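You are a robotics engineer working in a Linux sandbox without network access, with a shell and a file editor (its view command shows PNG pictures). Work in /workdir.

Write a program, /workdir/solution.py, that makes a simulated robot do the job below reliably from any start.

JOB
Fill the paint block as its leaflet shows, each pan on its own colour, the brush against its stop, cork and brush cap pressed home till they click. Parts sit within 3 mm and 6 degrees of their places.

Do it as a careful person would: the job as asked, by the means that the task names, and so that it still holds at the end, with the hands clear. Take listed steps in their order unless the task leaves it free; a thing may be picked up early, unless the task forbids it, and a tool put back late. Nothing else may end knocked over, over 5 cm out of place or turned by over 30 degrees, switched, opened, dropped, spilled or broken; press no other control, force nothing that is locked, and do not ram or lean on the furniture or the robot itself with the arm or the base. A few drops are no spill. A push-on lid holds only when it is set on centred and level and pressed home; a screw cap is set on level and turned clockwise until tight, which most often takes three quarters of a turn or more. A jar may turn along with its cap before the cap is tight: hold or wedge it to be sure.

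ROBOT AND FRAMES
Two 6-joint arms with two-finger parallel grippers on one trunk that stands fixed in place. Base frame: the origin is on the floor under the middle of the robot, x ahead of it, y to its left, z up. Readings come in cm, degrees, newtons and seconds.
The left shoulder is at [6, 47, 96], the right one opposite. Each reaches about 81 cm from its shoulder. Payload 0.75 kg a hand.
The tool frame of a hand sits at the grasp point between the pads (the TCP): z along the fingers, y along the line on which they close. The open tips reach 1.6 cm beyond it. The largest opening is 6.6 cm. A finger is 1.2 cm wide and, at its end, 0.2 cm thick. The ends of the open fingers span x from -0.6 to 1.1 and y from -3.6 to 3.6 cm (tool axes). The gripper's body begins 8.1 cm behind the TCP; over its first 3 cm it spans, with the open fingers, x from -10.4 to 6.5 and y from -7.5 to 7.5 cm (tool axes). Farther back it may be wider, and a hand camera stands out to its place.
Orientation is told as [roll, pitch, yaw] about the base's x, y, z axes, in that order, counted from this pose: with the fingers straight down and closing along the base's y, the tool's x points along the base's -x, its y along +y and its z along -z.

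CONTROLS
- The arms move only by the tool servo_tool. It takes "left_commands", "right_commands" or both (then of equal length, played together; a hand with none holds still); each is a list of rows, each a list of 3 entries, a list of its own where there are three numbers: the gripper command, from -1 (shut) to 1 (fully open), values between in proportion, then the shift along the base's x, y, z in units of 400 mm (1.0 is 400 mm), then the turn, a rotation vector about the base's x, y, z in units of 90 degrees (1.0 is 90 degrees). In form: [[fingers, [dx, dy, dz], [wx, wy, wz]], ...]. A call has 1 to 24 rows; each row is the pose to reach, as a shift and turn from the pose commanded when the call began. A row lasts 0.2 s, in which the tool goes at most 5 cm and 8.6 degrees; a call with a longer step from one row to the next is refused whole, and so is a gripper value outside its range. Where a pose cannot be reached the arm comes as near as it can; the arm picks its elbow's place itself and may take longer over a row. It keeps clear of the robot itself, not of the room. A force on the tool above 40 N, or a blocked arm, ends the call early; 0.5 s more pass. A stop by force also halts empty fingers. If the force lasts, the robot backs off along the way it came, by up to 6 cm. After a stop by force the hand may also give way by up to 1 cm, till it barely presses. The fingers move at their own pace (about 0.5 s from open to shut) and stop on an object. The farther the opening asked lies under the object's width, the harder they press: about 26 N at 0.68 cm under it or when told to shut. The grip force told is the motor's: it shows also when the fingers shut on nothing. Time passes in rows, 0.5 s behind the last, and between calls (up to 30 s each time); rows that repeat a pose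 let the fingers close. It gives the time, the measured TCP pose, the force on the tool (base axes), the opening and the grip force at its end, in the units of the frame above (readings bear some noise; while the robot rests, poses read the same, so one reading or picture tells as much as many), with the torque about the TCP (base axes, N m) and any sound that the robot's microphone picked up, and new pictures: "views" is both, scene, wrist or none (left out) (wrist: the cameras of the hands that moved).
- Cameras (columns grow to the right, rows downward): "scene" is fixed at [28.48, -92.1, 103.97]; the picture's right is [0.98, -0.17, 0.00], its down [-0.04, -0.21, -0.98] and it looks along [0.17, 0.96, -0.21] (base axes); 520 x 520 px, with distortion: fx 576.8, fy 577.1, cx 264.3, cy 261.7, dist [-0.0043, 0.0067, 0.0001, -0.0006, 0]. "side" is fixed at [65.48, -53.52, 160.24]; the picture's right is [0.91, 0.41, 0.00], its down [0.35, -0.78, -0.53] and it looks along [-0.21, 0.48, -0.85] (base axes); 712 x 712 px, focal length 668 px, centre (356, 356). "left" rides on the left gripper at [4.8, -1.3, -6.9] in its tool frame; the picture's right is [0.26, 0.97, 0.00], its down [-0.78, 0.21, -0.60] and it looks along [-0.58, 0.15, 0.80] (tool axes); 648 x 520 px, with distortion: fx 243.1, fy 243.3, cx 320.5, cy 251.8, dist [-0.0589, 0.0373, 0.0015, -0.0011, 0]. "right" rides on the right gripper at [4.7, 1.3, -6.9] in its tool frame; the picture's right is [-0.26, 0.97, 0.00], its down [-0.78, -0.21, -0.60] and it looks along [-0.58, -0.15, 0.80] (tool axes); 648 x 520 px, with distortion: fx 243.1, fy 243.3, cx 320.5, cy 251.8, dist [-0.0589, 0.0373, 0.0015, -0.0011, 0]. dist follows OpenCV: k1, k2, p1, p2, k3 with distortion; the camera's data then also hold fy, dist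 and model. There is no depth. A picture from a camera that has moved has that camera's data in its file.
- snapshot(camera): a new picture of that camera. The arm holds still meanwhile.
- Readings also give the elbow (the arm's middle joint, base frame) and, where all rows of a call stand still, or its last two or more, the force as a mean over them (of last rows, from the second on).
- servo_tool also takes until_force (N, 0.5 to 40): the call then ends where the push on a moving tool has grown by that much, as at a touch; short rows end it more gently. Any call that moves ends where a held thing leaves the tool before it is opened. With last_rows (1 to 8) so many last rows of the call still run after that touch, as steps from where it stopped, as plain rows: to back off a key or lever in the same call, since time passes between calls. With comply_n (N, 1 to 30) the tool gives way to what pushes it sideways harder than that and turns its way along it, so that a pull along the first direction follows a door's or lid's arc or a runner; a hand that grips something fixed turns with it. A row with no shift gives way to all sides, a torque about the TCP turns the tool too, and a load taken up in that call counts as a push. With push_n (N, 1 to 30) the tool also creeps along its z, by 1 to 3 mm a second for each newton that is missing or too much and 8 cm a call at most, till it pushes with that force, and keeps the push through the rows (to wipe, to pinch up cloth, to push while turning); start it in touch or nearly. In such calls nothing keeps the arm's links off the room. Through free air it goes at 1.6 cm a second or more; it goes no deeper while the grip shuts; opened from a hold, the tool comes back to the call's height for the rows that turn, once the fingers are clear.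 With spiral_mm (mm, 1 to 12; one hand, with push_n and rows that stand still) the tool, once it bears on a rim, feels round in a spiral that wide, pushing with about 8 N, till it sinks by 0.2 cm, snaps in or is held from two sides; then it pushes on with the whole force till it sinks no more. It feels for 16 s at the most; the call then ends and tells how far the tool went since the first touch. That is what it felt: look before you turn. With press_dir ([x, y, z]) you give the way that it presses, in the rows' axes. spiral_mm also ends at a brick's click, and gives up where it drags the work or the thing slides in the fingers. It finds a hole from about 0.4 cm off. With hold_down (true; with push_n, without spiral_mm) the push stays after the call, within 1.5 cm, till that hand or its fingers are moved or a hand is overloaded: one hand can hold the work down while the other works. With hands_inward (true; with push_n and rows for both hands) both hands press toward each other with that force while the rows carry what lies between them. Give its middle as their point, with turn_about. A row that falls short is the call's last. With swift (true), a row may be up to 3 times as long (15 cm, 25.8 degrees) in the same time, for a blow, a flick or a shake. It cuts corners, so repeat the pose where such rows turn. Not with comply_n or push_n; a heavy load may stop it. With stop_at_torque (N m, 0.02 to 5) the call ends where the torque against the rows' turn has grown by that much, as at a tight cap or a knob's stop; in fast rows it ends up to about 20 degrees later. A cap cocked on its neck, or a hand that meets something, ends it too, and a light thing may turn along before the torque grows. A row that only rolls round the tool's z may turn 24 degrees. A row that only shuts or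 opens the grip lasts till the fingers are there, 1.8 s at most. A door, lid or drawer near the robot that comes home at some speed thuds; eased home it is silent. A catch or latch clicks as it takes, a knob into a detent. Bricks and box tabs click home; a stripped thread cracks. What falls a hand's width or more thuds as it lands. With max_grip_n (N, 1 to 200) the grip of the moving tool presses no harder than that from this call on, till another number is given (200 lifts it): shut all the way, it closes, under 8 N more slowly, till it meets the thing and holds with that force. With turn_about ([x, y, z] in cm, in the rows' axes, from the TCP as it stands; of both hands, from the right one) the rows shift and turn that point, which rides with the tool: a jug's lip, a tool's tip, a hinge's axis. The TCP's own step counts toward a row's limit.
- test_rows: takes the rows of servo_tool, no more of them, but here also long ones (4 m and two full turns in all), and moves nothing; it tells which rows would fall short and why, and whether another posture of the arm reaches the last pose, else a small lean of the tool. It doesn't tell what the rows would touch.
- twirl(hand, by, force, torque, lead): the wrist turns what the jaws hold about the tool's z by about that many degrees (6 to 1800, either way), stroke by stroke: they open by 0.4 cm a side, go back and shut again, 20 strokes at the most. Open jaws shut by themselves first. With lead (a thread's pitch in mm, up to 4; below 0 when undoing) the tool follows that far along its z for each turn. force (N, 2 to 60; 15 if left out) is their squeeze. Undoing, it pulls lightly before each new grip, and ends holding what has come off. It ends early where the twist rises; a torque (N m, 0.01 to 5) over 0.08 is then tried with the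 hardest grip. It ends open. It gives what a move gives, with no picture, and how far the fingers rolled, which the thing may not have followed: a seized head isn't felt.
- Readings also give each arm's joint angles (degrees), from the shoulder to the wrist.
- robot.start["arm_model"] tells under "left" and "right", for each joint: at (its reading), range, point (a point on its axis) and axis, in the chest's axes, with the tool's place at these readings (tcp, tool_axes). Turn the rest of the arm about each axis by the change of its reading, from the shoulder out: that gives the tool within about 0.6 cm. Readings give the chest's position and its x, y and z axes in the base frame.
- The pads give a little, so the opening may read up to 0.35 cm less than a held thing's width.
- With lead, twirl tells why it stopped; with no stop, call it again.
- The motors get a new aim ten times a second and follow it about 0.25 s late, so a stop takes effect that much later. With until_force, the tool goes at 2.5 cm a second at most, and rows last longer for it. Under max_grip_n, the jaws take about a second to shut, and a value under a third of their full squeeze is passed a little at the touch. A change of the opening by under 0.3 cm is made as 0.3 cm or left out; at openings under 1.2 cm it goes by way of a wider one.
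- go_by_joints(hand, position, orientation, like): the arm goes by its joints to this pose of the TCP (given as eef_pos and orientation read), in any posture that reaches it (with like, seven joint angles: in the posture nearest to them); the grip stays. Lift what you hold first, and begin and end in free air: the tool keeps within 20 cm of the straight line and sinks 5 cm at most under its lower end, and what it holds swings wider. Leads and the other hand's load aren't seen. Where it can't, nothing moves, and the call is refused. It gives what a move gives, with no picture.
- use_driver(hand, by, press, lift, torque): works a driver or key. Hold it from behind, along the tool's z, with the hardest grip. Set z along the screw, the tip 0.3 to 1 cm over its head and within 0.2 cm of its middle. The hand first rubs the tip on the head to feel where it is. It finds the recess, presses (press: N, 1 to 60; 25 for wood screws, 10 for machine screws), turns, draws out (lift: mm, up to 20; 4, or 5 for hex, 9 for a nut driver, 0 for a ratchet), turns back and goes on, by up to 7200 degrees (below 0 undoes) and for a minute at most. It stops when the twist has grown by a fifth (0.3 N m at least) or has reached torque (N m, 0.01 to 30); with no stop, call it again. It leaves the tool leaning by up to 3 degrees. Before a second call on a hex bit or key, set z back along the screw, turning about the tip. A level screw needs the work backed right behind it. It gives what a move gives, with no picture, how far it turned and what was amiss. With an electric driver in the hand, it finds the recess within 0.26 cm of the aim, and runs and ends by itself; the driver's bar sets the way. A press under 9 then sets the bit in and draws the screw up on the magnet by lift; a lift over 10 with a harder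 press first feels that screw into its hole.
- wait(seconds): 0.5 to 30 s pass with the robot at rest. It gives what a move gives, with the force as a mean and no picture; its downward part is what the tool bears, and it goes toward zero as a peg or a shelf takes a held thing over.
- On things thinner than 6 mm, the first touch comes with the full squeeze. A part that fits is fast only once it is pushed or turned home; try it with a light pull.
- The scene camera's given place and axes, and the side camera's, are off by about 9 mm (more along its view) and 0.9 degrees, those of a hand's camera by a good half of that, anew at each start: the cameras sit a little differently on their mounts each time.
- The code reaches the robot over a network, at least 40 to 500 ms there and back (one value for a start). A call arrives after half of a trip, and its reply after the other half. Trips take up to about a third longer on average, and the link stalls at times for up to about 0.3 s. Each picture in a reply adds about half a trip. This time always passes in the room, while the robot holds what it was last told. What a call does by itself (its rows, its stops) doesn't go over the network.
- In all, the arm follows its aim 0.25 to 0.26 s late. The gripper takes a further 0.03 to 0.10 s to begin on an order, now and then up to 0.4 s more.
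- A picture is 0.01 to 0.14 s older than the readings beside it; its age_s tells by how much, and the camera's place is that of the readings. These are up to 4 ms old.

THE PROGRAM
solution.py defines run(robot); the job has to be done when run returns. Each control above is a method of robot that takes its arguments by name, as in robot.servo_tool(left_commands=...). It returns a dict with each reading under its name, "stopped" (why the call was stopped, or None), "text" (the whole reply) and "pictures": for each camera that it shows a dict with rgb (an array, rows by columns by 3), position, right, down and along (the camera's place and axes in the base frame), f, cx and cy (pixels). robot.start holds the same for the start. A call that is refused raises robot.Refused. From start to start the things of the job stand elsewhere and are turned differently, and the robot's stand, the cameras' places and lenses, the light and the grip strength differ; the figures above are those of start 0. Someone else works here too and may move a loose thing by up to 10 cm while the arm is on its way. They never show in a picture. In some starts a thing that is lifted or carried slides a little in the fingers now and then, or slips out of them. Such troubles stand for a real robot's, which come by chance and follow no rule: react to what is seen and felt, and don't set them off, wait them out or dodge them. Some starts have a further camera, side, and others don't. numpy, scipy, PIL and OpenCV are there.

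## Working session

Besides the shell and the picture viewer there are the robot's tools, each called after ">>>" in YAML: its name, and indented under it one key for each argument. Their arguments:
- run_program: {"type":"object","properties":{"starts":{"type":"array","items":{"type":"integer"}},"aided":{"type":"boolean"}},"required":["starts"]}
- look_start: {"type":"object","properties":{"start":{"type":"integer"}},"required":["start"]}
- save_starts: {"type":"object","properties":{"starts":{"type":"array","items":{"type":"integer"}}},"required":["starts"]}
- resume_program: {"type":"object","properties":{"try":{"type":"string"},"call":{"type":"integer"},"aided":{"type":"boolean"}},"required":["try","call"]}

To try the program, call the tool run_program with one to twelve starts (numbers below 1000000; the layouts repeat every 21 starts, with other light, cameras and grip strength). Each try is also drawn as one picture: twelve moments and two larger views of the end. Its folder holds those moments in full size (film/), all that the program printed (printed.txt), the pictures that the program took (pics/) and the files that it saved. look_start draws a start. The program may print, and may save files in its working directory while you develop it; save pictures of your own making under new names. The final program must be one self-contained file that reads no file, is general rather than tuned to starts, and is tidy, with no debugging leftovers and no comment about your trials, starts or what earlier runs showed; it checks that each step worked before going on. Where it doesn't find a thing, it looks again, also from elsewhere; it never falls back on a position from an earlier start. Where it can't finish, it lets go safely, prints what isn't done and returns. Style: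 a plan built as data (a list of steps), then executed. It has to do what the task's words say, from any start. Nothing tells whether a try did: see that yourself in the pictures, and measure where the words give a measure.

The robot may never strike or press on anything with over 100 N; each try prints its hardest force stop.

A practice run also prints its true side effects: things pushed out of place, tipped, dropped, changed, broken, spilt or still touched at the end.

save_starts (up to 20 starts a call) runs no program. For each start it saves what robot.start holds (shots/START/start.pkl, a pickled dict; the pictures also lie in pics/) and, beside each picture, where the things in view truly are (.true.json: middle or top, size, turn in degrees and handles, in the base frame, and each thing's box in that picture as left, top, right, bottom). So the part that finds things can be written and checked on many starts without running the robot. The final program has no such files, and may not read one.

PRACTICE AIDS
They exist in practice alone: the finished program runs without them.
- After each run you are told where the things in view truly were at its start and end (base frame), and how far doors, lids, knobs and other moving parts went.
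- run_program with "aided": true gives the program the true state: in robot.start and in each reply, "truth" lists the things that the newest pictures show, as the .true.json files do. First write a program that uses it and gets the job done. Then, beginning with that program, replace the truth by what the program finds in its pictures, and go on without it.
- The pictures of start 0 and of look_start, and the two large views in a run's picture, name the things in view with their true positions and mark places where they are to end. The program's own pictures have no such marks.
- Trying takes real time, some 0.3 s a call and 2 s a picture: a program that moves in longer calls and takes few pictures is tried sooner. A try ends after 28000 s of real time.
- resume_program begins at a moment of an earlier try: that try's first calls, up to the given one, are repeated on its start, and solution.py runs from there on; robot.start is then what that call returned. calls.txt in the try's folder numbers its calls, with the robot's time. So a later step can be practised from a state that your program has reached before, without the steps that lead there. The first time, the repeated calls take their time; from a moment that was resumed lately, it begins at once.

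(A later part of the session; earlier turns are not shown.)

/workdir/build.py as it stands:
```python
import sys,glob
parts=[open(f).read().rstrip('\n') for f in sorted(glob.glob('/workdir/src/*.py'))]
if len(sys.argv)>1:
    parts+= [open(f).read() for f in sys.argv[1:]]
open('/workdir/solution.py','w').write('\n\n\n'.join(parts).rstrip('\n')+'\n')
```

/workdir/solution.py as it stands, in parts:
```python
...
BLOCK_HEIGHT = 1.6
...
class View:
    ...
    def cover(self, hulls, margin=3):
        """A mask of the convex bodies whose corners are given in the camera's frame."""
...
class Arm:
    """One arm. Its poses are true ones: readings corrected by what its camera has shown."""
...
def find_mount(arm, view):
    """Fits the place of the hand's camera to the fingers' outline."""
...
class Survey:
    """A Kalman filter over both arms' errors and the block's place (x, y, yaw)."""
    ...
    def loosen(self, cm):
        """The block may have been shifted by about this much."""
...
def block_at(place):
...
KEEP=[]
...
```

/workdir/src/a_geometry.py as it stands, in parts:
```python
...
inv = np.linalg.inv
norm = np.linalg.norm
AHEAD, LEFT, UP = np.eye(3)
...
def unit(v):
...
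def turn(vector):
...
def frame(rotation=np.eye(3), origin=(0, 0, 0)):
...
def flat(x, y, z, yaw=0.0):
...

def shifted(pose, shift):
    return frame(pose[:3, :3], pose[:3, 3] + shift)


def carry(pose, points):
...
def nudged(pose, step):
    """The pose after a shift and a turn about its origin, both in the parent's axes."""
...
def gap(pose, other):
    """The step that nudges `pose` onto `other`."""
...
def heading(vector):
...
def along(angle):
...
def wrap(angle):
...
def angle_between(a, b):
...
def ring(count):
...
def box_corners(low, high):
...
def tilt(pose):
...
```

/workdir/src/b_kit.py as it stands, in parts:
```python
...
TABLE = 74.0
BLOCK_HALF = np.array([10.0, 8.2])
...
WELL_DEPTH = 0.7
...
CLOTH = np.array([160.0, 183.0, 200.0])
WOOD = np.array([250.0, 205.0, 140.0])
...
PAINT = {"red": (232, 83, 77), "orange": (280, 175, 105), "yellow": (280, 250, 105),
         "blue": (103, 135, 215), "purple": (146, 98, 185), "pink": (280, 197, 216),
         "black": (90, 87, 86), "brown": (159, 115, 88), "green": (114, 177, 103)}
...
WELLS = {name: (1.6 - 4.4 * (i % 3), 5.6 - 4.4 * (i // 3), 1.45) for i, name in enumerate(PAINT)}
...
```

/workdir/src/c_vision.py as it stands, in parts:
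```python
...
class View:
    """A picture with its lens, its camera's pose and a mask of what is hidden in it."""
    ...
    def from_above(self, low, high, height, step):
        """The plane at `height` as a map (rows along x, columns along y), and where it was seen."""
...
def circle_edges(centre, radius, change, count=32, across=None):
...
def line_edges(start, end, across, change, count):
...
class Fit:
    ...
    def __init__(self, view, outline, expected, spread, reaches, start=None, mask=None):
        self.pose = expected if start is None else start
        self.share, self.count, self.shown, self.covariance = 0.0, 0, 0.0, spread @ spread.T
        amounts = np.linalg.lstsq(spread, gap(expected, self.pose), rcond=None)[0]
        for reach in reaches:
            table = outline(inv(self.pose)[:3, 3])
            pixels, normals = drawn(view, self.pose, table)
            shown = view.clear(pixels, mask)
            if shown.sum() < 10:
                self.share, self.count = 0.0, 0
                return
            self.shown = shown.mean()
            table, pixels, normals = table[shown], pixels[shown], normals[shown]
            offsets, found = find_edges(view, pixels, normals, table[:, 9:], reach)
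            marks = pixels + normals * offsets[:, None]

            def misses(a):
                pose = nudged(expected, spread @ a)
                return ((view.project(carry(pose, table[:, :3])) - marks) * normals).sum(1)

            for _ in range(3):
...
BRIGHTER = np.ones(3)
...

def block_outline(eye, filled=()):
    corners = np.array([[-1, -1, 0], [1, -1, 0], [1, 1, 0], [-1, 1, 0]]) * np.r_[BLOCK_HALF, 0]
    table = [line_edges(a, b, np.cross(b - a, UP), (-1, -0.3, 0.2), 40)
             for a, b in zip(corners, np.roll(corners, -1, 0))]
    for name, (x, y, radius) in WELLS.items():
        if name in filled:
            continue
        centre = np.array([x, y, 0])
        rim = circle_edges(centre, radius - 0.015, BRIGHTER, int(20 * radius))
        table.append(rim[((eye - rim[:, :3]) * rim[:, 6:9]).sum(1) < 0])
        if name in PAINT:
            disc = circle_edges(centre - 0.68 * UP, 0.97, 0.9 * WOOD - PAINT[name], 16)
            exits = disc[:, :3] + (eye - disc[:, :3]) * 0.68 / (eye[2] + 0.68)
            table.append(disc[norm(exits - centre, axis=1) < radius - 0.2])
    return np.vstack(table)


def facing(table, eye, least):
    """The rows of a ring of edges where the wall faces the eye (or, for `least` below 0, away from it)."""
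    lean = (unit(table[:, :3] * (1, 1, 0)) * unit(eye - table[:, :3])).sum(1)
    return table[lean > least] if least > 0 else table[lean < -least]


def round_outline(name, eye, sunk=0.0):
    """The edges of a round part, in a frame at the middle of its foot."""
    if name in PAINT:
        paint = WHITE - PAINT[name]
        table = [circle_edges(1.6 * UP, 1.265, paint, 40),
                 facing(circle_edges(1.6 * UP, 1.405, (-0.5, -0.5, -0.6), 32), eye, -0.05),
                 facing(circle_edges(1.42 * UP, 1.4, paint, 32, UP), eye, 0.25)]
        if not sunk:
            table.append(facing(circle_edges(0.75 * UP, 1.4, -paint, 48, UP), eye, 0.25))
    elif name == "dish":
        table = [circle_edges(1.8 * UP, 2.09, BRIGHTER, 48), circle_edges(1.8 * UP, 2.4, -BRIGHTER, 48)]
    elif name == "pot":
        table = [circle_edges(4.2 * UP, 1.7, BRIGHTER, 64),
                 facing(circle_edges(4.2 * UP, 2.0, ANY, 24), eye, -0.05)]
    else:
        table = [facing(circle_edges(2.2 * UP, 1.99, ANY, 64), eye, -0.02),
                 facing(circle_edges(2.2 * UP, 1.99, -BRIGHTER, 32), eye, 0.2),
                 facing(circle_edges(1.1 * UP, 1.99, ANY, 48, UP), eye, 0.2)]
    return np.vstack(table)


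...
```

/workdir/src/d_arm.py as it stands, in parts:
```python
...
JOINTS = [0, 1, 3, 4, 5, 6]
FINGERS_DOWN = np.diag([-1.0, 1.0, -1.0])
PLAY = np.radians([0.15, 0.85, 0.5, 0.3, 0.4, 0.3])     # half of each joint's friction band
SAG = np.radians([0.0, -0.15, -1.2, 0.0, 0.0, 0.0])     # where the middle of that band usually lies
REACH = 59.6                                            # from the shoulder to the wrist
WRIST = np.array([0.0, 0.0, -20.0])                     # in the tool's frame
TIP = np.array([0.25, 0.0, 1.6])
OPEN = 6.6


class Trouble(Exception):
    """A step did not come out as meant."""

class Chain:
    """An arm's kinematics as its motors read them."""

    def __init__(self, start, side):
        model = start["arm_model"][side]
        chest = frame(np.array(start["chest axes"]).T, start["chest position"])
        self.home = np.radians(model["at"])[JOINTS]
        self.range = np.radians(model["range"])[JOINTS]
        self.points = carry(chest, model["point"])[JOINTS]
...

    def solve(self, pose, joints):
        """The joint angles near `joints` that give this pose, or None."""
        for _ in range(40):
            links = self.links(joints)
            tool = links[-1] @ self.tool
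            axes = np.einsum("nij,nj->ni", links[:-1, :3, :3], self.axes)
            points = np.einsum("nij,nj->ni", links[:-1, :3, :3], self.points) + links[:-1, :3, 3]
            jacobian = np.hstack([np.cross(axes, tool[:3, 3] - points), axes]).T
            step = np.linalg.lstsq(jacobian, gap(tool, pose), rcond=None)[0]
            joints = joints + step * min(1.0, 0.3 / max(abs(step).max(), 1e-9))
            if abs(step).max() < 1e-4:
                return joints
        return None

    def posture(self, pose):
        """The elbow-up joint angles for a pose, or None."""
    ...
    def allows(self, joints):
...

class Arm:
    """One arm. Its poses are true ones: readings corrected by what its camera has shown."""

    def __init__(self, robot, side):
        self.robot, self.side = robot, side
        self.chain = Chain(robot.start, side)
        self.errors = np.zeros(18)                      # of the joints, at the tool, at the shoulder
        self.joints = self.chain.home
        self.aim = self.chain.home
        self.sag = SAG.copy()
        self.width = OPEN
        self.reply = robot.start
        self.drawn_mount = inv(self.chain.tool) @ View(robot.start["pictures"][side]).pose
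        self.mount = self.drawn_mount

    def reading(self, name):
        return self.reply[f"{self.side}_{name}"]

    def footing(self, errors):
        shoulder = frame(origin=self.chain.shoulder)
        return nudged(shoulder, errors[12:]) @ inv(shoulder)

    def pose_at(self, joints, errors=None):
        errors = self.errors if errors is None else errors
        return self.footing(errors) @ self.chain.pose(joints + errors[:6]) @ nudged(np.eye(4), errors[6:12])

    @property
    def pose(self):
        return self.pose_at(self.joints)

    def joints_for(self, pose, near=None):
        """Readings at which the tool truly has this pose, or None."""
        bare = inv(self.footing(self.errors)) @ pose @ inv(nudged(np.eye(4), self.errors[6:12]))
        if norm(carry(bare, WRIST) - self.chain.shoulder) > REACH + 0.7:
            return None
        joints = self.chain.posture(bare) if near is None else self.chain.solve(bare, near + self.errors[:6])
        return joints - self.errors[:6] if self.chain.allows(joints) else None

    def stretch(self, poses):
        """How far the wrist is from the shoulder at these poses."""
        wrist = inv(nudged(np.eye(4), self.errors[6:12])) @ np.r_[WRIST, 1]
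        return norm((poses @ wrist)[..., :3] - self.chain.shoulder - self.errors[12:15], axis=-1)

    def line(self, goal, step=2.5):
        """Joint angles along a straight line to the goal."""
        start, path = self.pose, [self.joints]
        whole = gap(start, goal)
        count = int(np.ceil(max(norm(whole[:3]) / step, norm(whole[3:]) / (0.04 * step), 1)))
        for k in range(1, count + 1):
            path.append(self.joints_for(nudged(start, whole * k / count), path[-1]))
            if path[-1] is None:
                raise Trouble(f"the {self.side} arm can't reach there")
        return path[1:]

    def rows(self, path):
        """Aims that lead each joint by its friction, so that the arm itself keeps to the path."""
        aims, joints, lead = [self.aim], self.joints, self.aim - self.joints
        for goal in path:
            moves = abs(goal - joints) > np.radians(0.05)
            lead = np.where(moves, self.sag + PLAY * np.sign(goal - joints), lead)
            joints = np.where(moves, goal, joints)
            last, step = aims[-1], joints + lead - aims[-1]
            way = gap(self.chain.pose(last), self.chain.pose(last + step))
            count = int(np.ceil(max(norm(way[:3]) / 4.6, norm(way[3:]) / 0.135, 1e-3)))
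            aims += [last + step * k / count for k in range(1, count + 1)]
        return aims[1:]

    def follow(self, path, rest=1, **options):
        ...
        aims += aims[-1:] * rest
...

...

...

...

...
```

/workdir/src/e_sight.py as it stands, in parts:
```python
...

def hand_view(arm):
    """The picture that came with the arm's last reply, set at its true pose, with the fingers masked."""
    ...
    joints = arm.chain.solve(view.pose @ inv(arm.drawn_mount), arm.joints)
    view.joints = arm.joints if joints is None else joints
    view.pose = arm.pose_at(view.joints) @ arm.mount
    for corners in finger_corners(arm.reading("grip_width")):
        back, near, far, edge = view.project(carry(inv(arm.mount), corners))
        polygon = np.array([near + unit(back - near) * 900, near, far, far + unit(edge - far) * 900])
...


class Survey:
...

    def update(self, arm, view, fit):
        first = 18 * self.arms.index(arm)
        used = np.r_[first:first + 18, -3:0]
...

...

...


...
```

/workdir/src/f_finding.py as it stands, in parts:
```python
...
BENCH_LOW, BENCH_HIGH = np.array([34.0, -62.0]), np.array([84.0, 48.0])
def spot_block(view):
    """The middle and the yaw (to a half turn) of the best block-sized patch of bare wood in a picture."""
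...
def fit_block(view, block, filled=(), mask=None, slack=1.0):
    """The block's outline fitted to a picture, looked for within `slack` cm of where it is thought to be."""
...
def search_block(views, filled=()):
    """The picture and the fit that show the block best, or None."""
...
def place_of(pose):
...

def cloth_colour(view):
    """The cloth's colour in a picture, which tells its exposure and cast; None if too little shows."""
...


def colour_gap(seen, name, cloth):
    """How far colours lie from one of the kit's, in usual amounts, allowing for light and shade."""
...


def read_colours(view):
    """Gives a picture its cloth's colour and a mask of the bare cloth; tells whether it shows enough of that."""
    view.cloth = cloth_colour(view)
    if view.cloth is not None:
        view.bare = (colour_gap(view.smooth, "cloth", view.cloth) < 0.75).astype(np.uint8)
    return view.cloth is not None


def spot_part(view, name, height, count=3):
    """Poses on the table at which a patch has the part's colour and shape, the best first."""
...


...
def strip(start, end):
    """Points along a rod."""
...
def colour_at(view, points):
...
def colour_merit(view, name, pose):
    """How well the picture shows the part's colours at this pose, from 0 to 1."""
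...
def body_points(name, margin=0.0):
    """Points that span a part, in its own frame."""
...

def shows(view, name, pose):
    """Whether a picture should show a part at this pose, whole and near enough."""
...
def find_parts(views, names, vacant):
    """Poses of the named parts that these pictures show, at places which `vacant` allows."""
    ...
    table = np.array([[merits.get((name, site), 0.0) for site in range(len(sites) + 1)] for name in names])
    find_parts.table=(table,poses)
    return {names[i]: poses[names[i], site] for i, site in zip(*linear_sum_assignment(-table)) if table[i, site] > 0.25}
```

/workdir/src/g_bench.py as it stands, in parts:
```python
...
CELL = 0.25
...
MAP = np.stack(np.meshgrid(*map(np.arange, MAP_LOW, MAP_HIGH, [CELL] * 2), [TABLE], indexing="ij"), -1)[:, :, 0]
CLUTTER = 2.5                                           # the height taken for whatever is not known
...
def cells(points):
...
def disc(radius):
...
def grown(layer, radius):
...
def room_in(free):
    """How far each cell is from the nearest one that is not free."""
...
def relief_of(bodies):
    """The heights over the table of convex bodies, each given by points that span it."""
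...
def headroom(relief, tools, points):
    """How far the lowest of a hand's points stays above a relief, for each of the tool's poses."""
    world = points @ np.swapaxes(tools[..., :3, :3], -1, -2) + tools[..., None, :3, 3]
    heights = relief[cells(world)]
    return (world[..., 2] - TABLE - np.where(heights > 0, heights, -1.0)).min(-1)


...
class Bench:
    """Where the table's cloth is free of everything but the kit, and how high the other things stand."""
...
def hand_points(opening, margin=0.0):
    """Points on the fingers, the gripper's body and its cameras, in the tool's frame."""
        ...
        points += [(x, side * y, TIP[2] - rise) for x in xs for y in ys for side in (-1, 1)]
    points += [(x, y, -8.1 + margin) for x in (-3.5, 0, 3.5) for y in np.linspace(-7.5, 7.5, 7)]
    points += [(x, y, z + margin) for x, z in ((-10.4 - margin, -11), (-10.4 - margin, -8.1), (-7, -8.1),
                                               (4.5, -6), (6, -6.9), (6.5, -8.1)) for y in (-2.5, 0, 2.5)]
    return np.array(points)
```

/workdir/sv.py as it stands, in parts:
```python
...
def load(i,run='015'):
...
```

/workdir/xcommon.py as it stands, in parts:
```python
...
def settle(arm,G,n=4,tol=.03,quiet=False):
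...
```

View /workdir/my/g1.png

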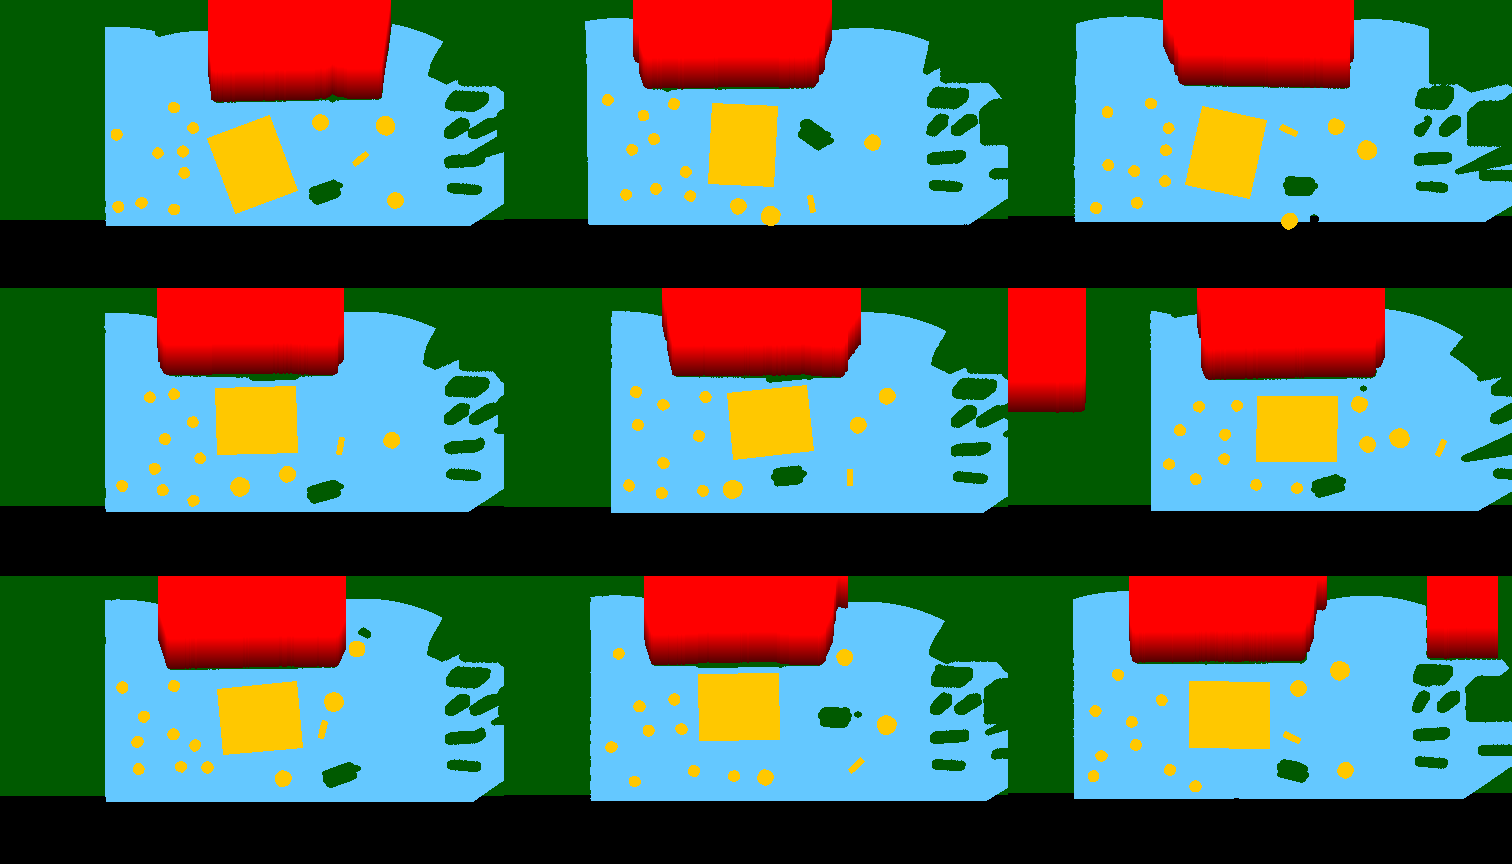

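```bash
cd /workdir && cp -r src src_v0 && python - <<'E'
import re
p='src/d_arm.py';s=open(p).read()
s=s.replace('''REACH = 59.6                                            # from the shoulder to the wrist
WRIST = np.array([0.0, 0.0, -20.0])                     # in the tool's frame
TIP = np.array([0.25, 0.0, 1.6])
OPEN = 6.6
''','''STIFFNESS = 100 * np.array([43, 265, 227, 10.4, 37.1, 10.4])    # of each joint, N cm per radian
SPAN = 60.6                                             # from the shoulder to the wrist, stretched out
WRIST, TIP = np.array([0.0, 0.0, -20.0]), np.array([0.25, 0.0, 1.6])    # in the tool's frame
OPEN = 6.6
''')
s=s.replace('''class Chain:''','''def tool_at(tip, bearing, pitch):
    """The tool with its fingertips at a point, leaning by `pitch` so that they point along `bearing`."""
    rotation = turn(UP * bearing) @ turn(-LEFT * pitch) @ FINGERS_DOWN
    return frame(rotation, tip - rotation @ TIP)


class Chain:''')
s=s.replace('''    def solve(self, pose, joints):
        """The joint angles near `joints` that give this pose, or None."""
        for _ in range(40):
            links = self.links(joints)
            tool = links[-1] @ self.tool
            axes = np.einsum("nij,nj->ni", links[:-1, :3, :3], self.axes)
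            points = np.einsum("nij,nj->ni", links[:-1, :3, :3], self.points) + links[:-1, :3, 3]
            jacobian = np.hstack([np.cross(axes, tool[:3, 3] - points), axes]).T
            step = np.linalg.lstsq(jacobian, gap(tool, pose), rcond=None)[0]
''','''    def motion(self, joints):
        """The tool's pose, and the step that it makes for each joint's turn."""
        links = self.links(joints)
        tool = links[-1] @ self.tool
        axes = np.einsum("nij,nj->ni", links[:-1, :3, :3], self.axes)
        points = np.einsum("nij,nj->ni", links[:-1, :3, :3], self.points) + links[:-1, :3, 3]
        return tool, np.hstack([np.cross(axes, tool[:3, 3] - points), axes]).T

    def solve(self, pose, joints):
        """The joint angles near `joints` that give this pose, or None."""
        for _ in range(40):
            tool, jacobian = self.motion(joints)
            step = np.linalg.lstsq(jacobian, gap(tool, pose), rcond=None)[0]
''')
i=s.index('class Arm:')
s=s[:i]+'''class Arm:
    """One arm. Its poses are true ones: readings corrected by what its camera has shown."""

    def __init__(self, robot, side):
        self.robot, self.side = robot, side
        self.chain = Chain(robot.start, side)
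        self.errors = np.zeros(18)                      # of the joints, at the tool, at the shoulder
        self.joints = self.aim = self.chain.home
        self.sag = SAG
        self.width = OPEN
        self.reply = robot.start
        self.mount = self.drawn_mount = inv(self.chain.tool) @ View(robot.start["pictures"][side]).pose
        self.cloth = CLOTH                              # as its camera last showed it
        self.part, self.held = None, None               # what it holds, and that part's pose in the tool's frame
        self.parked = self.clicked = False

    def reading(self, name):
        return self.reply[f"{self.side}_{name}"]

    def footing(self, errors):
        shoulder = frame(origin=self.chain.shoulder)
        return nudged(shoulder, errors[12:]) @ inv(shoulder)

    def pose_at(self, joints, errors=None):
        errors = self.errors if errors is None else errors
        return self.footing(errors) @ self.chain.pose(joints + errors[:6]) @ nudged(np.eye(4), errors[6:12])

    @property
    def pose(self):
        return self.pose_at(self.joints)

    def bearing(self, point):
        return heading(point - self.chain.shoulder)

    def spare(self, poses):
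        """How much farther the wrist could go with ease; under the shoulder's height, its joint ends sooner."""
        wrist = inv(nudged(np.eye(4), self.errors[6:12])) @ np.r_[WRIST, 1]
        line = (poses @ wrist)[..., :3] - self.chain.shoulder - self.errors[12:15]
        return SPAN * np.cos(np.maximum(0.23, 0.2 - np.arcsin(unit(line)[..., 2]))) - norm(line, axis=-1)

    def lean_for(self, points):
        """About how many degrees the tool has to lean outward to reach the table at these points."""
        leans, shoulder = np.arange(0, 61, 5), self.chain.shoulder
        tools = np.array([tool_at((shoulder[0] + 66, shoulder[1], TABLE + 1.5), 0, lean) for lean in np.radians(leans)])
        return np.interp(norm(points[..., :2] - shoulder[:2], axis=-1), 66 + self.spare(tools), leans, right=90)

    def within_reach(self, pose):
        """The pose, drawn toward the shoulder as far as need be."""
        return shifted(pose, along(self.bearing(carry(pose, WRIST))) * min(0.0, self.spare(pose) + 0.5))

    def joints_for(self, pose, near=None):
        """Readings at which the tool truly has this pose, or None."""
        if self.spare(pose) < -1.3:
            return None
        bare = inv(self.footing(self.errors)) @ pose @ inv(nudged(np.eye(4), self.errors[6:12]))
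        joints = self.chain.posture(bare) if near is None else self.chain.solve(bare, near + self.errors[:6])
        return joints - self.errors[:6] if self.chain.allows(joints) else None

    def through(self, poses, joints=None):
        """Joint angles that lead through the poses, one after the other."""
        path = [self.joints if joints is None else joints]
        for pose in poses:
            path.append(self.joints_for(pose, path[-1]))
            if path[-1] is None:
                raise Trouble(f"the {self.side} arm can't reach there")
        return path[1:]

    def line(self, goal, step, joints=None):
        """Joint angles along a straight line to the goal."""
        start = self.pose if joints is None else self.pose_at(joints)
        whole = gap(start, goal)
        count = int(np.ceil(max(norm(whole[:3]) / step, norm(whole[3:]) / (0.04 * step), 1)))
        return self.through([nudged(start, whole * k / count) for k in range(1, count + 1)], joints)

    def aims_for(self, path):
        """Aims that lead each joint by its friction, so that the arm itself keeps to the path."""
        aims, joints, lead = [self.aim], self.joints, self.aim - self.joints
        for goal in path:
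            moves = abs(goal - joints) > np.radians(0.05)
            lead = np.where(moves, self.sag + PLAY * np.sign(goal - joints), lead)
            joints = np.where(moves, goal, joints)
            last, step = aims[-1], joints + lead - aims[-1]
            way = gap(self.chain.pose(last), self.chain.pose(last + step))
            count = int(np.ceil(max(norm(way[:3]) / 4.6, norm(way[3:]) / 0.135, 1e-3)))
            aims += [last + step * k / count for k in range(1, count + 1)]
        return aims[1:]

    def commands(self, aims):
        origin = self.chain.pose(self.aim)
        steps = [gap(origin, self.chain.pose(aim)) for aim in aims]
        return {f"{self.side}_commands": [[float(self.width / OPEN * 2 - 1), (step[:3] / 40).tolist(),
                                           (step[3:] / (np.pi / 2)).tolist()] for step in steps]}

    def follow(self, path, rest=1, look=False):
        """Runs along joint angles, and takes a picture at the end if asked to."""
        before, aims = ([self.joints] + path)[max(len(path) - 3, 0)], self.aims_for(path)
        aims += aims[-1:] * rest
        self.parked = False
        while aims:
            batch, aims = aims[:24], aims[24:]
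            reply = self.robot.servo_tool(**self.commands(batch), views="wrist" if look and not aims else "none")
            self.note(reply, batch[-1])
            if reply["stopped"]:
                raise Trouble(f"the {self.side} arm stopped: {reply['stopped']}")
        self.learn(path[-1] - before)

    def note(self, reply, aim):
        self.reply = reply
        self.clicked |= any(sound in reply["text"] for sound in ("snap", "click"))
        rotation = Rotation.from_euler("xyz", self.reading("orientation"), degrees=True).as_matrix()
        rough = np.radians(self.reading("joint angles"))[JOINTS]
        fine = self.chain.solve(frame(rotation @ FINGERS_DOWN, self.reading("eef_pos")), rough)
        self.joints = rough if fine is None else fine
        self.aim = self.joints + self.sag if reply["stopped"] else aim

    def learn(self, meant):
        """Follows the middle of each joint's friction band, which shifts with posture and load."""
        lead = self.aim - self.joints
        trust = np.clip(abs(meant) / np.radians(1.5), 0.0, 0.5)
        self.sag = self.sag + trust * (lead - PLAY * np.sign(meant) - self.sag)
        self.sag = self.sag + 0.7 * (np.clip(self.sag, lead - PLAY, lead + PLAY) - self.sag)

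    def move(self, goal, step, **options):
        self.follow(self.line(goal, step), **options)

    def lift(self, height, **options):
        pose = self.pose
        first = self.line(self.within_reach(shifted(pose, UP * min(height, 1.0))), 0.5)
        self.follow(first + self.line(self.within_reach(shifted(pose, UP * height)), 1.5, first[-1]), **options)

    def grip(self, width, **options):
        """Sets the fingers and tells the opening that they come to."""
        self.width = min(width, OPEN)
        self.follow([self.joints], rest=3, **options)
        return self.reading("grip_width")

    def aims_to_press(self, force):
        """Aims that go past where the joints are by as much as the force at the fingertips bends them."""
        tool, jacobian = self.chain.motion(self.joints)
        goal = self.joints + self.sag + np.r_[force, np.cross(tool[:3, :3] @ TIP, force)] @ jacobian / STIFFNESS
        return [self.aim + (goal - self.aim) * min(1, k / 6) for k in range(1, 9)]


def press(forces):
    """Lets each arm press with about its force (N, base axes) from where it is."""
    aims = {arm: arm.aims_to_press(force) for arm, force in forces.items()}
    commands = {key: rows for arm in forces for key, rows in arm.commands(aims[arm]).items()}
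    reply = next(iter(forces)).robot.servo_tool(**commands, views="none")
    for arm in forces:
        arm.note(reply, aims[arm][-1])
'''
open(p,'w').write(s)

p='src/b_kit.py';s=open(p).read()
s+='''
# The brush's bed along the block's edge: its stop and its two pairs of pegs.
BED = -6.7
FITTINGS = [box_corners((-7.2, BED - 0.8, 0), (-6.6, BED + 0.8, 1.0))] + [
    box_corners((x - 0.3, BED - 1.1, 0), (x + 0.3, BED + 1.1, 0.62)) for x in (-4.8, 4.8)]

# Where each part belongs. The brush's x points to its tip, the cap's to its closed end.
HOMES = {name: flat(x, y, -WELL_DEPTH) for name, (x, y, _) in WELLS.items()}
HOMES.update(cork=shifted(HOMES["pot"], UP * 3.24), brush=flat(-0.3, BED, 0.65), cap=flat(4.5, BED, 0.65))
'''
open(p,'w').write(s)

p='src/c_vision.py';s=open(p).read()
a=s.index('def block_outline');b=s.index('def facing')
s=s[:a]+'''def block_outline(eye, filled=()):
    """The block's top, with its empty wells and the low parts that sit in the others."""
    corners = np.array([[-1, -1, 0], [1, -1, 0], [1, 1, 0], [-1, 1, 0]]) * np.r_[BLOCK_HALF, 0]
    table = [line_edges(a, b, np.cross(b - a, UP), (-1, -0.3, 0.2), 40)
             for a, b in zip(corners, np.roll(corners, -1, 0))]
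    for name, (x, y, radius) in WELLS.items():
        centre, foot = np.array([x, y, 0]), HOMES[name][:3, 3]
        if name in filled:
            if name != "pot":
                table.append(round_outline(name, eye - foot)[:40 if name in PAINT else 48:2] + np.r_[foot, [0] * 9])
            continue
        rim = circle_edges(centre, radius - 0.015, BRIGHTER, int(20 * radius))
        table.append(rim[((eye - rim[:, :3]) * rim[:, 6:9]).sum(1) < 0])
        if name in PAINT:
            spot = circle_edges(centre - 0.68 * UP, 0.97, 0.9 * WOOD - PAINT[name], 16)
            exits = spot[:, :3] + (eye - spot[:, :3]) * 0.68 / (eye[2] + 0.68)
            table.append(spot[norm(exits - centre, axis=1) < radius - 0.2])
    return np.vstack(table)


'''+s[b:]
s=s.replace("def round_outline(name, eye, sunk=0.0):","def round_outline(name, eye, sunk=False):")
s=s.replace('''        self.share, self.count, self.shown, self.covariance = 0.0, 0, 0.0, spread @ spread.T''','''        self.share, self.count, self.sought, self.shown, self.covariance = 0.0, 0, 0, 0.0, spread @ spread.T''')
s=s.replace("            self.shown = shown.mean()\n","            self.sought, self.shown = shown.sum(), shown.mean()\n")
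open(p,'w').write(s)

p='src/f_finding.py';s=open(p).read()
s=s.replace("    find_parts.table=(table,poses)\n","")
a=s.index('def cloth_colour');b=s.index('def colour_gap')
s=s[:a]+'''def cloth_colour(view, usual):
    """The cloth's colour in a picture, which tells its exposure and cast; `usual` if too little shows."""
    picture, seen = view.from_above(BENCH_LOW, BENCH_HIGH, TABLE, 0.5)
    colours = picture[seen] + 1
    hues = np.log(colours[:, :2] / colours[:, 2:]) - np.log(CLOTH[:2] / CLOTH[2])
    like = (abs(hues) < (0.19, 0.1)).all(1) & (colours[:, 2] > 80)
    for _ in range(3):
        if like.sum() < 100:
            return usual
        like = norm(hues - np.median(hues[like], axis=0), axis=1) < 0.05
    return np.median(colours[like], axis=0)


'''+s[b:]
a=s.index('def read_colours');b=s.index('def spot_part')
s=s[:a]+'''def read_colours(view):
    """Gives a picture its cloth's colour and a mask of the bare cloth."""
    view.cloth = view.arm.cloth = cloth_colour(view, view.arm.cloth)
    view.bare = (colour_gap(view.smooth, "cloth", view.cloth) < 0.75).astype(np.uint8)


'''+s[b:]
open(p,'w').write(s)

p='src/e_sight.py';s=open(p).read()
s=s.replace('''    view.joints = arm.joints if joints is None else joints
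    view.pose = arm.pose_at(view.joints) @ arm.mount
''','''    view.arm, view.joints = arm, arm.joints if joints is None else joints
    settle(view)
''')
s=s.replace('''def hand_view(arm):''','''def settle(view):
    """Sets a hand's picture at its true pose, as far as that is known by now."""
    view.tool = view.arm.pose_at(view.joints)
    view.pose = view.tool @ view.arm.mount


def hand_view(arm):''')
s=s.replace('''    def update(self, arm, view, fit):
        first''','''    def update(self, view, fit):
        arm = view.arm
        first''')
s=s.replace('''        view.pose = arm.pose_at(view.joints) @ arm.mount
        return surprise @ weight @ surprise
''','''        settle(view)
''')
open(p,'w').write(s)
E
grep -n "CLOTH\|WOOD" src/c_vision.py | head
```

```text
216:            spot = circle_edges(centre - 0.68 * UP, 0.97, 0.9 * WOOD - PAINT[name], 16)
```

```bash
cd /workdir && python - <<'E'
p='src/g_bench.py';s=open(p).read()
s=s.replace('''    heights = relief[cells(world)]
    return (world[..., 2] - TABLE - np.where(heights > 0, heights, -1.0)).min(-1)
''','''    return (world[..., 2] - TABLE - relief[cells(world)]).min(-1)
''')
s=s.replace('''    points += [(x, y, -8.1 + margin) for x in (-3.5, 0, 3.5) for y in np.linspace(-7.5, 7.5, 7)]
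    points += [(x, y, z + margin) for x, z in ((-10.4 - margin, -11), (-10.4 - margin, -8.1), (-7, -8.1),
                                               (4.5, -6), (6, -6.9), (6.5, -8.1)) for y in (-2.5, 0, 2.5)]
    return np.array(points)
''','''    points += [(x, y, -7.8 + margin) for x in (-3.5, 0, 3.5) for y in np.linspace(-7.5, 7.5, 7)]
    points += [(x, y, z + margin) for y in (-2.5, 0, 2.5)
               for x, z in ((-10.7 - margin, -11), (-10.7 - margin, -7.8), (-7, -7.8), (5.3, -6.2), (6.5, -7.8))]
    return np.array(points)


def crowding(tools, relief, opening):
    """A cost for each of the tool's poses that grows as the hand comes near other things; endless if they touch."""
    return sum(np.where(headroom(relief, tools, hand_points(opening, margin)) < -0.3, cost, 0.0)
               for margin, cost in ((0.2, np.inf), (0.55, 12.0), (1.0, 4.0)))


def cheapest(arm, tools, costs, relief, opening, reserve=0.0):
    """Of these poses of the tool, the cheapest that the arm reaches with its hand clear: its cost and index."""
    costs = np.where(arm.spare(tools) > reserve, costs + crowding(tools, relief, opening), np.inf)
    reached = (k for k in np.argsort(costs) if costs[k] < np.inf and arm.joints_for(tools[k]) is not None)
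    best = next(reached, None)
    return (np.inf, None) if best is None else (costs[best], best)
''')
open(p,'w').write(s)
E
cat > src/h_scene.py <<'E'
# ---------------------------------------------------------------- keeping track of the table

BLOCK_BODY = box_corners((*-BLOCK_HALF, -BLOCK_HEIGHT), (*BLOCK_HALF, 0))

# Where each hand looks over the table from (x, y, lean in degrees), and where it waits.
LOOKOUTS = {"left": [(39, 28, 10), (50, 28, 30), (49, 6, 30), (39, 6, 10)],
            "right": [(39, -36, 10), (50, -36, 30), (49, -10, 30), (39, -10, 10)]}
PARKING = {"left": (30, 36, 92), "right": (30, -36, 92)}


class Scene:
    """What is known of the table, and the arms' ways of looking at it and moving over it."""

    def __init__(self, robot):
        self.arms = self.left, self.right = [Arm(robot, side) for side in LOOKOUTS]
        self.survey = self.bench = None
        self.loose = {}                                 # poses of the parts that lie about
        self.lost = {}                                  # last poses of the parts that are not where they were
        self.seated = set()                             # names of the parts that are home

    @property
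    def block(self):
        return self.survey.block

    def home(self, name):
        return self.block @ HOMES[name]

    def bodies(self, names=SIZES):
        poses = dict({name: self.home(name) for name in self.seated}, **self.loose)
        return [carry(pose, body_points(name)) for name, pose in poses.items() if name in names]

    def relief(self, *without):
        """The heights of all things over the table, leaving out the named ones."""
        if self.bench is None:
            return np.full(MAP.shape[:2], 2 * CLUTTER, np.float32)
        bodies, clutter = self.bodies(set(SIZES) - set(without)), self.bench.clutter
        if "block" not in without:
            bodies += [carry(self.block, body) for body in [BLOCK_BODY] + FITTINGS]
        if "brush" in without and "brush" in self.loose:
            clutter = clutter & (grown(relief_of(self.bodies(["brush"])), 4.0) == 0)
        return np.maximum(np.maximum(self.bench.leaflet, clutter * np.float32(CLUTTER)), relief_of(bodies))

    def on_block(self, point, margin=0.0):
        return (abs(carry(inv(self.block), point)[:2]) < BLOCK_HALF + margin).all()

    # ------------------------------------------------------------ moving

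    def park(self, arm):
        if not arm.parked:
            point = np.array(PARKING[arm.side], float)
            self.travel(arm, tool_at(point, arm.bearing(point), 0.15), alone=False)
            arm.parked = True

    def travel(self, arm, goal, alone=True, look=False):
        """Up, across and down to a pose, as low as the things on the way allow. The other arm leaves first."""
        if alone:
            self.park(self.right if arm is self.left else self.left)
        relief, start = grown(self.relief(), 0.8), arm.pose
        points = hand_points(arm.reading("grip_width") if arm.part else max(arm.width, arm.reading("grip_width")))
        if arm.part:
            points = np.vstack([points, carry(arm.held, body_points(arm.part))])
        for level in np.arange(min(start[2, 3], goal[2, 3]), TABLE + 26, 0.75):
            ends = [arm.within_reach(shifted(pose, UP * (level - pose[2, 3]))) if level > pose[2, 3] else pose
                    for pose in (start, goal)]
            first, last = arm.joints_for(ends[0], arm.joints), arm.joints_for(ends[1])
            first = arm.joints if ends[0] is start else first
            if first is None or last is None:
                continue
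            across = np.linspace(first, last, 2 + int(abs(last - first).max() / np.radians(1.2)))
            if headroom(relief, np.array([arm.pose_at(joints) for joints in across]), points).min() > 0.7:
                up = [] if ends[0] is start else arm.line(ends[0], 1.2) + [first]
                down = [] if ends[1] is goal else [last] + arm.line(goal, 1.2, last)
                steps = np.ceil((abs(last - first) / np.radians([3.5, 4, 6, 7, 7, 7])).max())
                ease = np.linspace(0, 1, int(steps) + 3)[1:, None]
                across = list(first + (last - first) * (ease + 3 * ease ** 2 - 2 * ease ** 3) / 2)
                return arm.follow(up + across + down, rest=2 if look else 1, look=look)
        raise Trouble(f"the {arm.side} arm has no free way there")

    def view_from(self, arm, point, distance, lean=15, swerve=0):
        """Goes to where the hand's camera sees a point from about this far and this side, and takes a picture."""
        ways = [(pitch, side) for pitch in range(0, 55, 5) for side in range(-45, 46, 15)]
        tools = np.array([tool_at(point, arm.bearing(point) + np.radians(side), np.radians(pitch))
                          @ frame(origin=(-1, 0, -distance)) for pitch, side in ways])
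        costs = abs(np.array(ways) - (lean, swerve)) @ (1, 0.5)
        best = cheapest(arm, tools, costs, grown(self.relief(), 1.0) + 1, OPEN)[1]
        if best is None:
            raise Trouble(f"the {arm.side} hand can't get a look there")
        self.travel(arm, tools[best], look=True)
        return hand_view(arm)

    def nearest_arm(self, point):
        return min(self.arms, key=lambda arm: norm(point - arm.chain.shoulder))

    # ------------------------------------------------------------ looking

    def overview(self, arm, shift=(0, 0, 0)):
        """Pictures of the arm's half of the table."""
        views = []
        arm.width = arm.width if arm.part else OPEN
        for x, y, lean in LOOKOUTS[arm.side]:
            tools = (tool_at(np.add((x, y, TABLE + 14.5), shift), 0, pitch) for pitch in np.radians(range(lean, 60, 2)))
            self.travel(arm, next(tool for tool in tools if arm.spare(tool) > 0), look=True)
            if arm.mount is arm.drawn_mount:
                mount, share = find_mount(arm, View(arm.reply["pictures"][arm.side]))
                arm.mount = mount if share > 0.7 else arm.mount
            views.append(hand_view(arm))
        return views

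    def look_over(self):
        """Finds the block, learns the arms' errors from it, finds the parts and maps the table."""
        views = self.overview(self.left) + self.overview(self.right)
        found = search_block(views)
        if found is None:
            views += self.overview(self.right, (-4, 8, 2)) + self.overview(self.left, (-4, -8, 2))
            found = search_block(views)
        if found is None:
            raise Trouble("the block is not in sight")
        self.survey = Survey(self.arms, place_of(found[0].pose @ found[1].pose))
        self.survey.update(*found)
        for view in views:
            if view is not found[0]:
                self.learn_from(view)
        self.map_table(views)
        for arm in (self.right, self.left):
            for distance, lean, swerve in ((15, 10, 0), (11, 30, 30), (10, 10, -30), (12, 30, -15)):
                views.append(self.view_from(arm, self.block[:3, 3], distance, lean, swerve))
                self.learn_from(views[-1])
        self.map_table(views)
        self.loose = find_parts(views, list(SIZES), lambda point: not self.on_block(point))
        self.lost = {name: None for name in SIZES if name not in self.loose}
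        self.map_table(views)

    def learn_from(self, view):
        settle(view)
        fit = fit_block(view, self.block, slack=2.0)
        if fit.share < 0.85:
            place = np.r_[spot_block(view)[:2], self.survey.place[2]]
            if norm(place - self.survey.place) < 8:
                fit = fit_block(view, block_at(place), slack=2.0)
        if fit.share > 0.85 and fit.count > 150:
            self.survey.update(view, fit)

    def map_table(self, views):
        for view in views:
            settle(view)
            read_colours(view)
        self.bench = Bench(views, [carry(self.block, BLOCK_BODY)] + self.bodies(set(SIZES) - {"brush"}))

    def hiding(self, view):
        """A mask of the parts that may hide some of the block."""
        arm, bodies = view.arm, self.bodies({"pot", "cork", "brush", "cap"} & self.seated)
        bodies += [carry(pose, body_points(name, 0.4)) for name, pose in self.loose.items() if self.on_block(pose[:3, 3])]
        if arm.part:
            bodies.append(carry(view.tool @ arm.held, body_points(arm.part, 0.3)))
        return view.cover([carry(inv(view.pose), body) for body in bodies])

    def track_block(self, view, slack=1.0):
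        """Follows the block in a picture. Tells whether it is there, or None if too little of its place shows."""
        fit = fit_block(view, self.block, self.seated, self.hiding(view), slack)
        if fit.sought < 110:
            return None
        if fit.share < 0.65 or tilt(view.pose @ fit.pose) > 0.12:
            return False
        self.survey.loosen(0.3 * slack ** 2)
        self.survey.update(view, fit)
        return True

    def find_block(self, arm):
        """Looks for the block around where it was, then all over the table."""
        def pictures():
            for distance, swerve in ((15, 0), (19, 30), (19, -30)):
                yield [self.view_from(arm, self.block[:3, 3], distance, 20, swerve)]
            for each in self.arms:
                yield self.overview(each)

        for views in pictures():
            if self.track_block(views[0], slack=2.0):
                return
            found = search_block(views, self.seated)
            if found:
                self.survey.place = place_of(found[0].pose @ found[1].pose)
                self.survey.loosen(3.0)
                return self.survey.update(*found)
        raise Trouble("the block is not in sight")

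    def look(self, arm):
        """Takes in the picture of the arm's last reply: where the block is, and whether any part has gone."""
        view = hand_view(arm)
        view.shows_block = self.track_block(view)
        read_colours(view)
        for name, pose in list(self.loose.items()):
            if shows(view, name, pose) and not self.on_block(pose[:3, 3], 3.0):
                image = view.cover([carry(inv(view.pose) @ pose, body_points(name, 0.3))], 0) > view.hidden
                if view.bare[image].mean() > 0.9:
                    self.lose(name)
        return view

    def lose(self, name):
        self.lost[name] = self.loose.pop(name)

    def recognise(self, views):
        """Looks for the lost parts in these pictures."""
        def vacant(point):
            return not self.on_block(point) and all(norm(point[:2] - pose[:2, 3]) > 2 for pose in self.loose.values())

        for view in views:
            read_colours(view)
        for name, pose in find_parts(views, list(self.lost), vacant).items():
            self.loose[name] = pose
            del self.lost[name]

    def find_lost(self):
        """Looks for lost parts around where they were, then all over the table."""
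        def pictures():
            for pose in [pose for pose in self.lost.values() if pose is not None]:
                arm = self.nearest_arm(pose[:3, 3])
                arm.width = OPEN
                yield [self.view_from(arm, pose[:3, 3] + along(arm.bearing(pose[:3, 3])) * ahead, 15, lean)
                       for ahead, lean in ((2, 25), (-4, 5))]
            for shift in ((0, 0, 0), (-5, 7, -3)):
                for arm in sorted(self.arms, key=lambda arm: arm.parked):
                    yield self.overview(arm, shift)

        for views in pictures() if self.lost else ():
            self.recognise(views)
            if not self.lost:
                return
        if self.lost:
            raise Trouble(f"not in sight: {', '.join(self.lost)}")
E
cat > src/i_hands.py <<'E'
# ---------------------------------------------------------------- picking up and putting down

GRIP_HEIGHTS = dict({name: 0.95 for name in PAINT}, dish=1.0, pot=1.1, cork=1.35)   # of the tips over a part's foot
ROD_GRIPS = {"brush": (-0.6, np.pi, 15), "cap": (1.45, 0.0, 0)}     # where along it, bearing, best lean in degrees
STEEPEST = 33                                           # the tool's greatest lean at a well, degrees
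TIPPING_ROOM = 2.3                                      # the reach that it takes to tip a part into its well


def diameter(name):
    return 2 * SIZES[name][0]


def open_for(name):
    return min(diameter(name) + 1.6, OPEN)


def holds_for(name, steepest):
    """Ways to hold a part, the best first: a cost and the tool's pose in the part's frame."""
    if name in RODS:
        x, bearing, best = ROD_GRIPS[name]
        return [(abs(lean - best), tool_at((x, 0, -0.3), bearing, np.radians(lean)))
                for lean in sorted(range(-15, steepest, 5), key=lambda lean: abs(lean - best))]
    return [(lean, tool_at(GRIP_HEIGHTS[name] * UP, 0, np.radians(lean))) for lean in range(9, steepest + 1, 3)]


def middle(name, pose):
    return carry(pose, UP * (0 if name in RODS else SIZES[name][1] / 2))


def squared(name, pose, yaw):
    """The level pose with this yaw and the same middle."""
    return flat(*(middle(name, pose) - middle(name, np.eye(4))), yaw)


def way_to(arm, name, pose, hold, relief, reserve=0.0):
    """Of the poses that come to the same for a part, the one that suits the arm best with this hold, and its cost."""
    if name in RODS:
        angles = np.arange(-15, 16, 5)
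        poses = [squared(name, pose, heading(pose[:3, 0])) @ frame(turn(AHEAD * a)) for a in np.radians(angles)]
    else:
        angles = np.arange(-90, 91, 10)
        poses = [squared(name, pose, arm.bearing(pose[:3, 3]) + a) for a in np.radians(angles)]
    costs = abs(angles) * (2.0 if name in RODS else 0.15)
    cost, best = cheapest(arm, np.array(poses) @ hold, costs, relief, open_for(name), reserve)
    return cost, None if best is None else poses[best]


class Hands(Scene):
    """Takes parts up, carries them and sets them down."""

    def berth(self, name):
        """A part's home, the relief that the hand has to clear there, and the reach that it needs to spare."""
        relief = self.relief(name, *{"brush": ["block"], "cap": ["block", "brush"], "cork": ["pot"]}.get(name, []))
        return self.home(name), relief, 0.0 if name in RODS else TIPPING_ROOM

    def grasps(self, arm, name, berth, steepest):
        """The best grasp that also serves at the berth: cost, arm, the part's pose and the hold on it."""
        relief, best = self.relief(name), (np.inf, arm, None, None)
        for cost, hold in holds_for(name, steepest):
            if cost < best[0]:
                there = way_to(arm, name, berth[0], hold, *berth[1:])[0]
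                here, pose = way_to(arm, name, self.loose[name], hold, relief, 0.2) if there < np.inf else (there, None)
                best = min(best, (cost + there + here, arm, pose, hold), key=lambda grasp: grasp[0])
        return best

    def fetch(self, name):
        """Takes a part in a hold that can also put it home; one that lies badly for that is first set aside."""
        for _ in range(8):
            self.find_lost()
            home, relief, reserve = self.berth(name)
            cost, arm, pose, hold = min((self.grasps(arm, name, (home, relief, reserve + 0.3), STEEPEST)
                                         for arm in ([self.right] if name in RODS else self.arms)),
                                        key=lambda grasp: grasp[0] + 3 * grasp[1].parked)
            if cost == np.inf:
                self.set_aside(name, self.block)
            elif self.pick(arm, name, pose, hold):
                return arm
        raise Trouble(f"the {name} can't be taken in a way that serves")

    def free_spot(self, arm, name, block, keep_out):
        """The best pose on the cloth for a part on its way to a block that will stand at `block`, and its cost."""
        radius = SIZES[name][1] / 2 + 0.3 if name in RODS else SIZES[name][0]
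        room = room_in(self.bench.cloth & (self.relief(name) == 0) & ~keep_out) - radius
        takers, home = [self.right] if name in RODS else self.arms, (block @ HOMES[name])[:3, 3]
        onward = np.min([np.maximum(each.lean_for(MAP) - 12, 0) + 3 * max(each.lean_for(home) - 18, 0)
                         for each in takers], axis=0)
        costs = (onward + 0.5 * np.maximum(arm.lean_for(MAP) - 12, 0) + 12 * np.maximum(2.6 - room, 0)
                 + 0.3 * norm(MAP - self.loose[name][:3, 3], axis=-1) + np.where(room < 1.3, np.inf, 0))
        point = MAP[np.unravel_index(costs.argmin(), costs.shape)] + UP * (0.65 if name in RODS else 0)
        return costs.min(), flat(*point, arm.bearing(point) + (np.pi if name == "brush" else 0))

    def set_aside(self, name, block, keep_out=np.False_):
        """Moves a part to a free spot that is easy to reach."""
        options = []
        for arm in self.arms:
            if arm.lean_for(self.loose[name][:3, 3]) < 55:
                cost, spot = self.free_spot(arm, name, block, keep_out)
                grasp = self.grasps(arm, name, (spot, self.relief(name), 0.5), 51)
                options.append((cost + grasp[0], *grasp[1:], spot))
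        cost, arm, pose, hold, spot = min(options, key=lambda option: option[0], default=(np.inf,) * 5)
        if cost == np.inf:
            raise Trouble(f"the {name} is out of reach")
        if self.pick(arm, name, pose, hold):
            self.put_down(arm, spot)

    def sight(self, view, name):
        """Fits a loose part anew in a close picture; one that is not there counts as lost."""
        if name in self.loose:
            pose = self.loose[name]
            fit = fit_seated(view, name, pose) if self.on_block(pose[:3, 3]) else fit_lying(view, name, pose, 1.2)
            self.loose[name] = fit.world
            if fit.merit < 0.3:
                self.loose[name] = pose
                self.lose(name)
        if self.lost:
            self.recognise([view])

    def pick(self, arm, name, pose, hold):
        """Takes a part that lies at about this pose. Tells False if a last look shows that it lies elsewhere."""
        height = 1.8 if name in RODS else SIZES[name][1]
        arm.width = open_for(name)
        self.travel(arm, shifted(pose @ hold, UP * (height + 1.5)), look=True)
        before = self.loose[name]
        self.sight(self.look(arm), name)
        if self.lost:
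            return False
        now = self.loose[name]
        shift = middle(name, now) - middle(name, before)
        yaw = wrap(heading(now[:3, 0]) - heading(before[:3, 0])) if name in RODS else 0.0
        if norm(shift) > 1.2 or abs(yaw) > 0.2:
            return False
        pose = nudged(pose, np.r_[shift, 0, 0, yaw])
        above = arm.line(shifted(pose @ hold, UP * (height - 0.6)), 0.6)
        arm.follow(above + arm.line(pose @ hold, 0.4, above[-1]))
        if norm(gap(arm.pose, pose @ hold)[:3]) > 0.25:
            arm.move(pose @ hold, 0.3)
        if abs(arm.grip(0) + 0.13 - diameter(name)) > 0.3:
            raise Trouble(f"the {name} is not between the fingers")
        arm.part, arm.held = name, inv(arm.pose) @ pose
        arm.held[1, 3] = 0
        del self.loose[name]
        return True

    def feel(self, view):
        """Fits the held part anew, since it may have slid in the fingers."""
        arm = view.arm
        if abs(arm.reading("grip_width") + 0.13 - diameter(arm.part)) > 0.4:
            raise Trouble(f"the {arm.part} has slipped")
        turns = [0.01 if arm.part in RODS else 1.5, 8, 1.5]
        for sweep in (0.4, 1.0):
            fit = fit_part(view, arm.part, view.tool @ arm.held, [sweep, 0.06, sweep / 2], turns, [sweep, 0, sweep],
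                           view.tool[:3, :3] if arm.part not in RODS else None)
            if fit.share > 0.6:
                arm.held = inv(view.tool) @ fit.world
                return
        raise Trouble(f"the {arm.part} sits badly in the fingers")

    def let_go(self, arm):
        """Opens the fingers, lifts them and takes a picture of the part."""
        name = arm.part
        self.loose[name] = arm.pose @ arm.held
        arm.part = None
        arm.grip(diameter(name) + (0.9 if name == "brush" else 1.3))
        arm.lift(3.5 if name in RODS else SIZES[name][1] + 1, look=True)

    def put_down(self, arm, spot):
        name = arm.part
        pose = way_to(arm, name, spot, inv(arm.held), self.relief(), -0.3)[1]
        if pose is None:
            raise Trouble(f"there is no room to put the {name} down")
        self.travel(arm, shifted(pose, UP * 1.2) @ inv(arm.held), look=True)
        self.feel(self.look(arm))
        arm.move(shifted(pose, -UP * 0.15) @ inv(arm.held), 0.3)
        self.let_go(arm)
        self.loose[name] = squared(name, shifted(self.loose[name], UP * (spot - self.loose[name])[2, 3]),
                                   heading(pose[:3, 0]))
        self.sight(self.look(arm), name)

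    def recover(self):
        """After a trouble: sets down what a hand still holds, and frees and lifts the hands."""
        for arm in self.arms:
            if arm.parked:
                continue
            if arm.part and abs(arm.grip(0) + 0.13 - diameter(arm.part)) < 0.4:
                arm.lift(2.0)
                self.loose[arm.part] = arm.pose @ arm.held
                spot = self.free_spot(arm, arm.part, self.block, np.False_)[1]
                del self.loose[arm.part]
                self.put_down(arm, spot)
                continue
            if arm.part:
                self.lost[arm.part], arm.part = arm.pose @ arm.held, None
            if arm.width == 0 and arm.reading("grip_width") > 0.5:
                arm.grip(arm.reading("grip_width") + 1.3)
            arm.lift(3.0)
E
cat > src/j_block.py <<'E'
# ---------------------------------------------------------------- drawing the block within easy reach

STEADY = np.array([-8.4, BED, 0.0])                     # where the left hand holds the block down
WALLS = [(np.array(WELLS[a][:2]), np.array(WELLS[b][:2]), {a, b}) for a in PAINT for b in PAINT
         if 0 < norm(np.subtract(WELLS[a], WELLS[b])) < 6.5]


def beyond_block(places, points):
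    """How far points lie outside the block when it stands at these places."""
    offsets = (points[:, 0] + 1j * points[:, 1] - (places[..., :1] + 1j * places[..., 1:2])) * np.exp(-1j * places[..., 2:])
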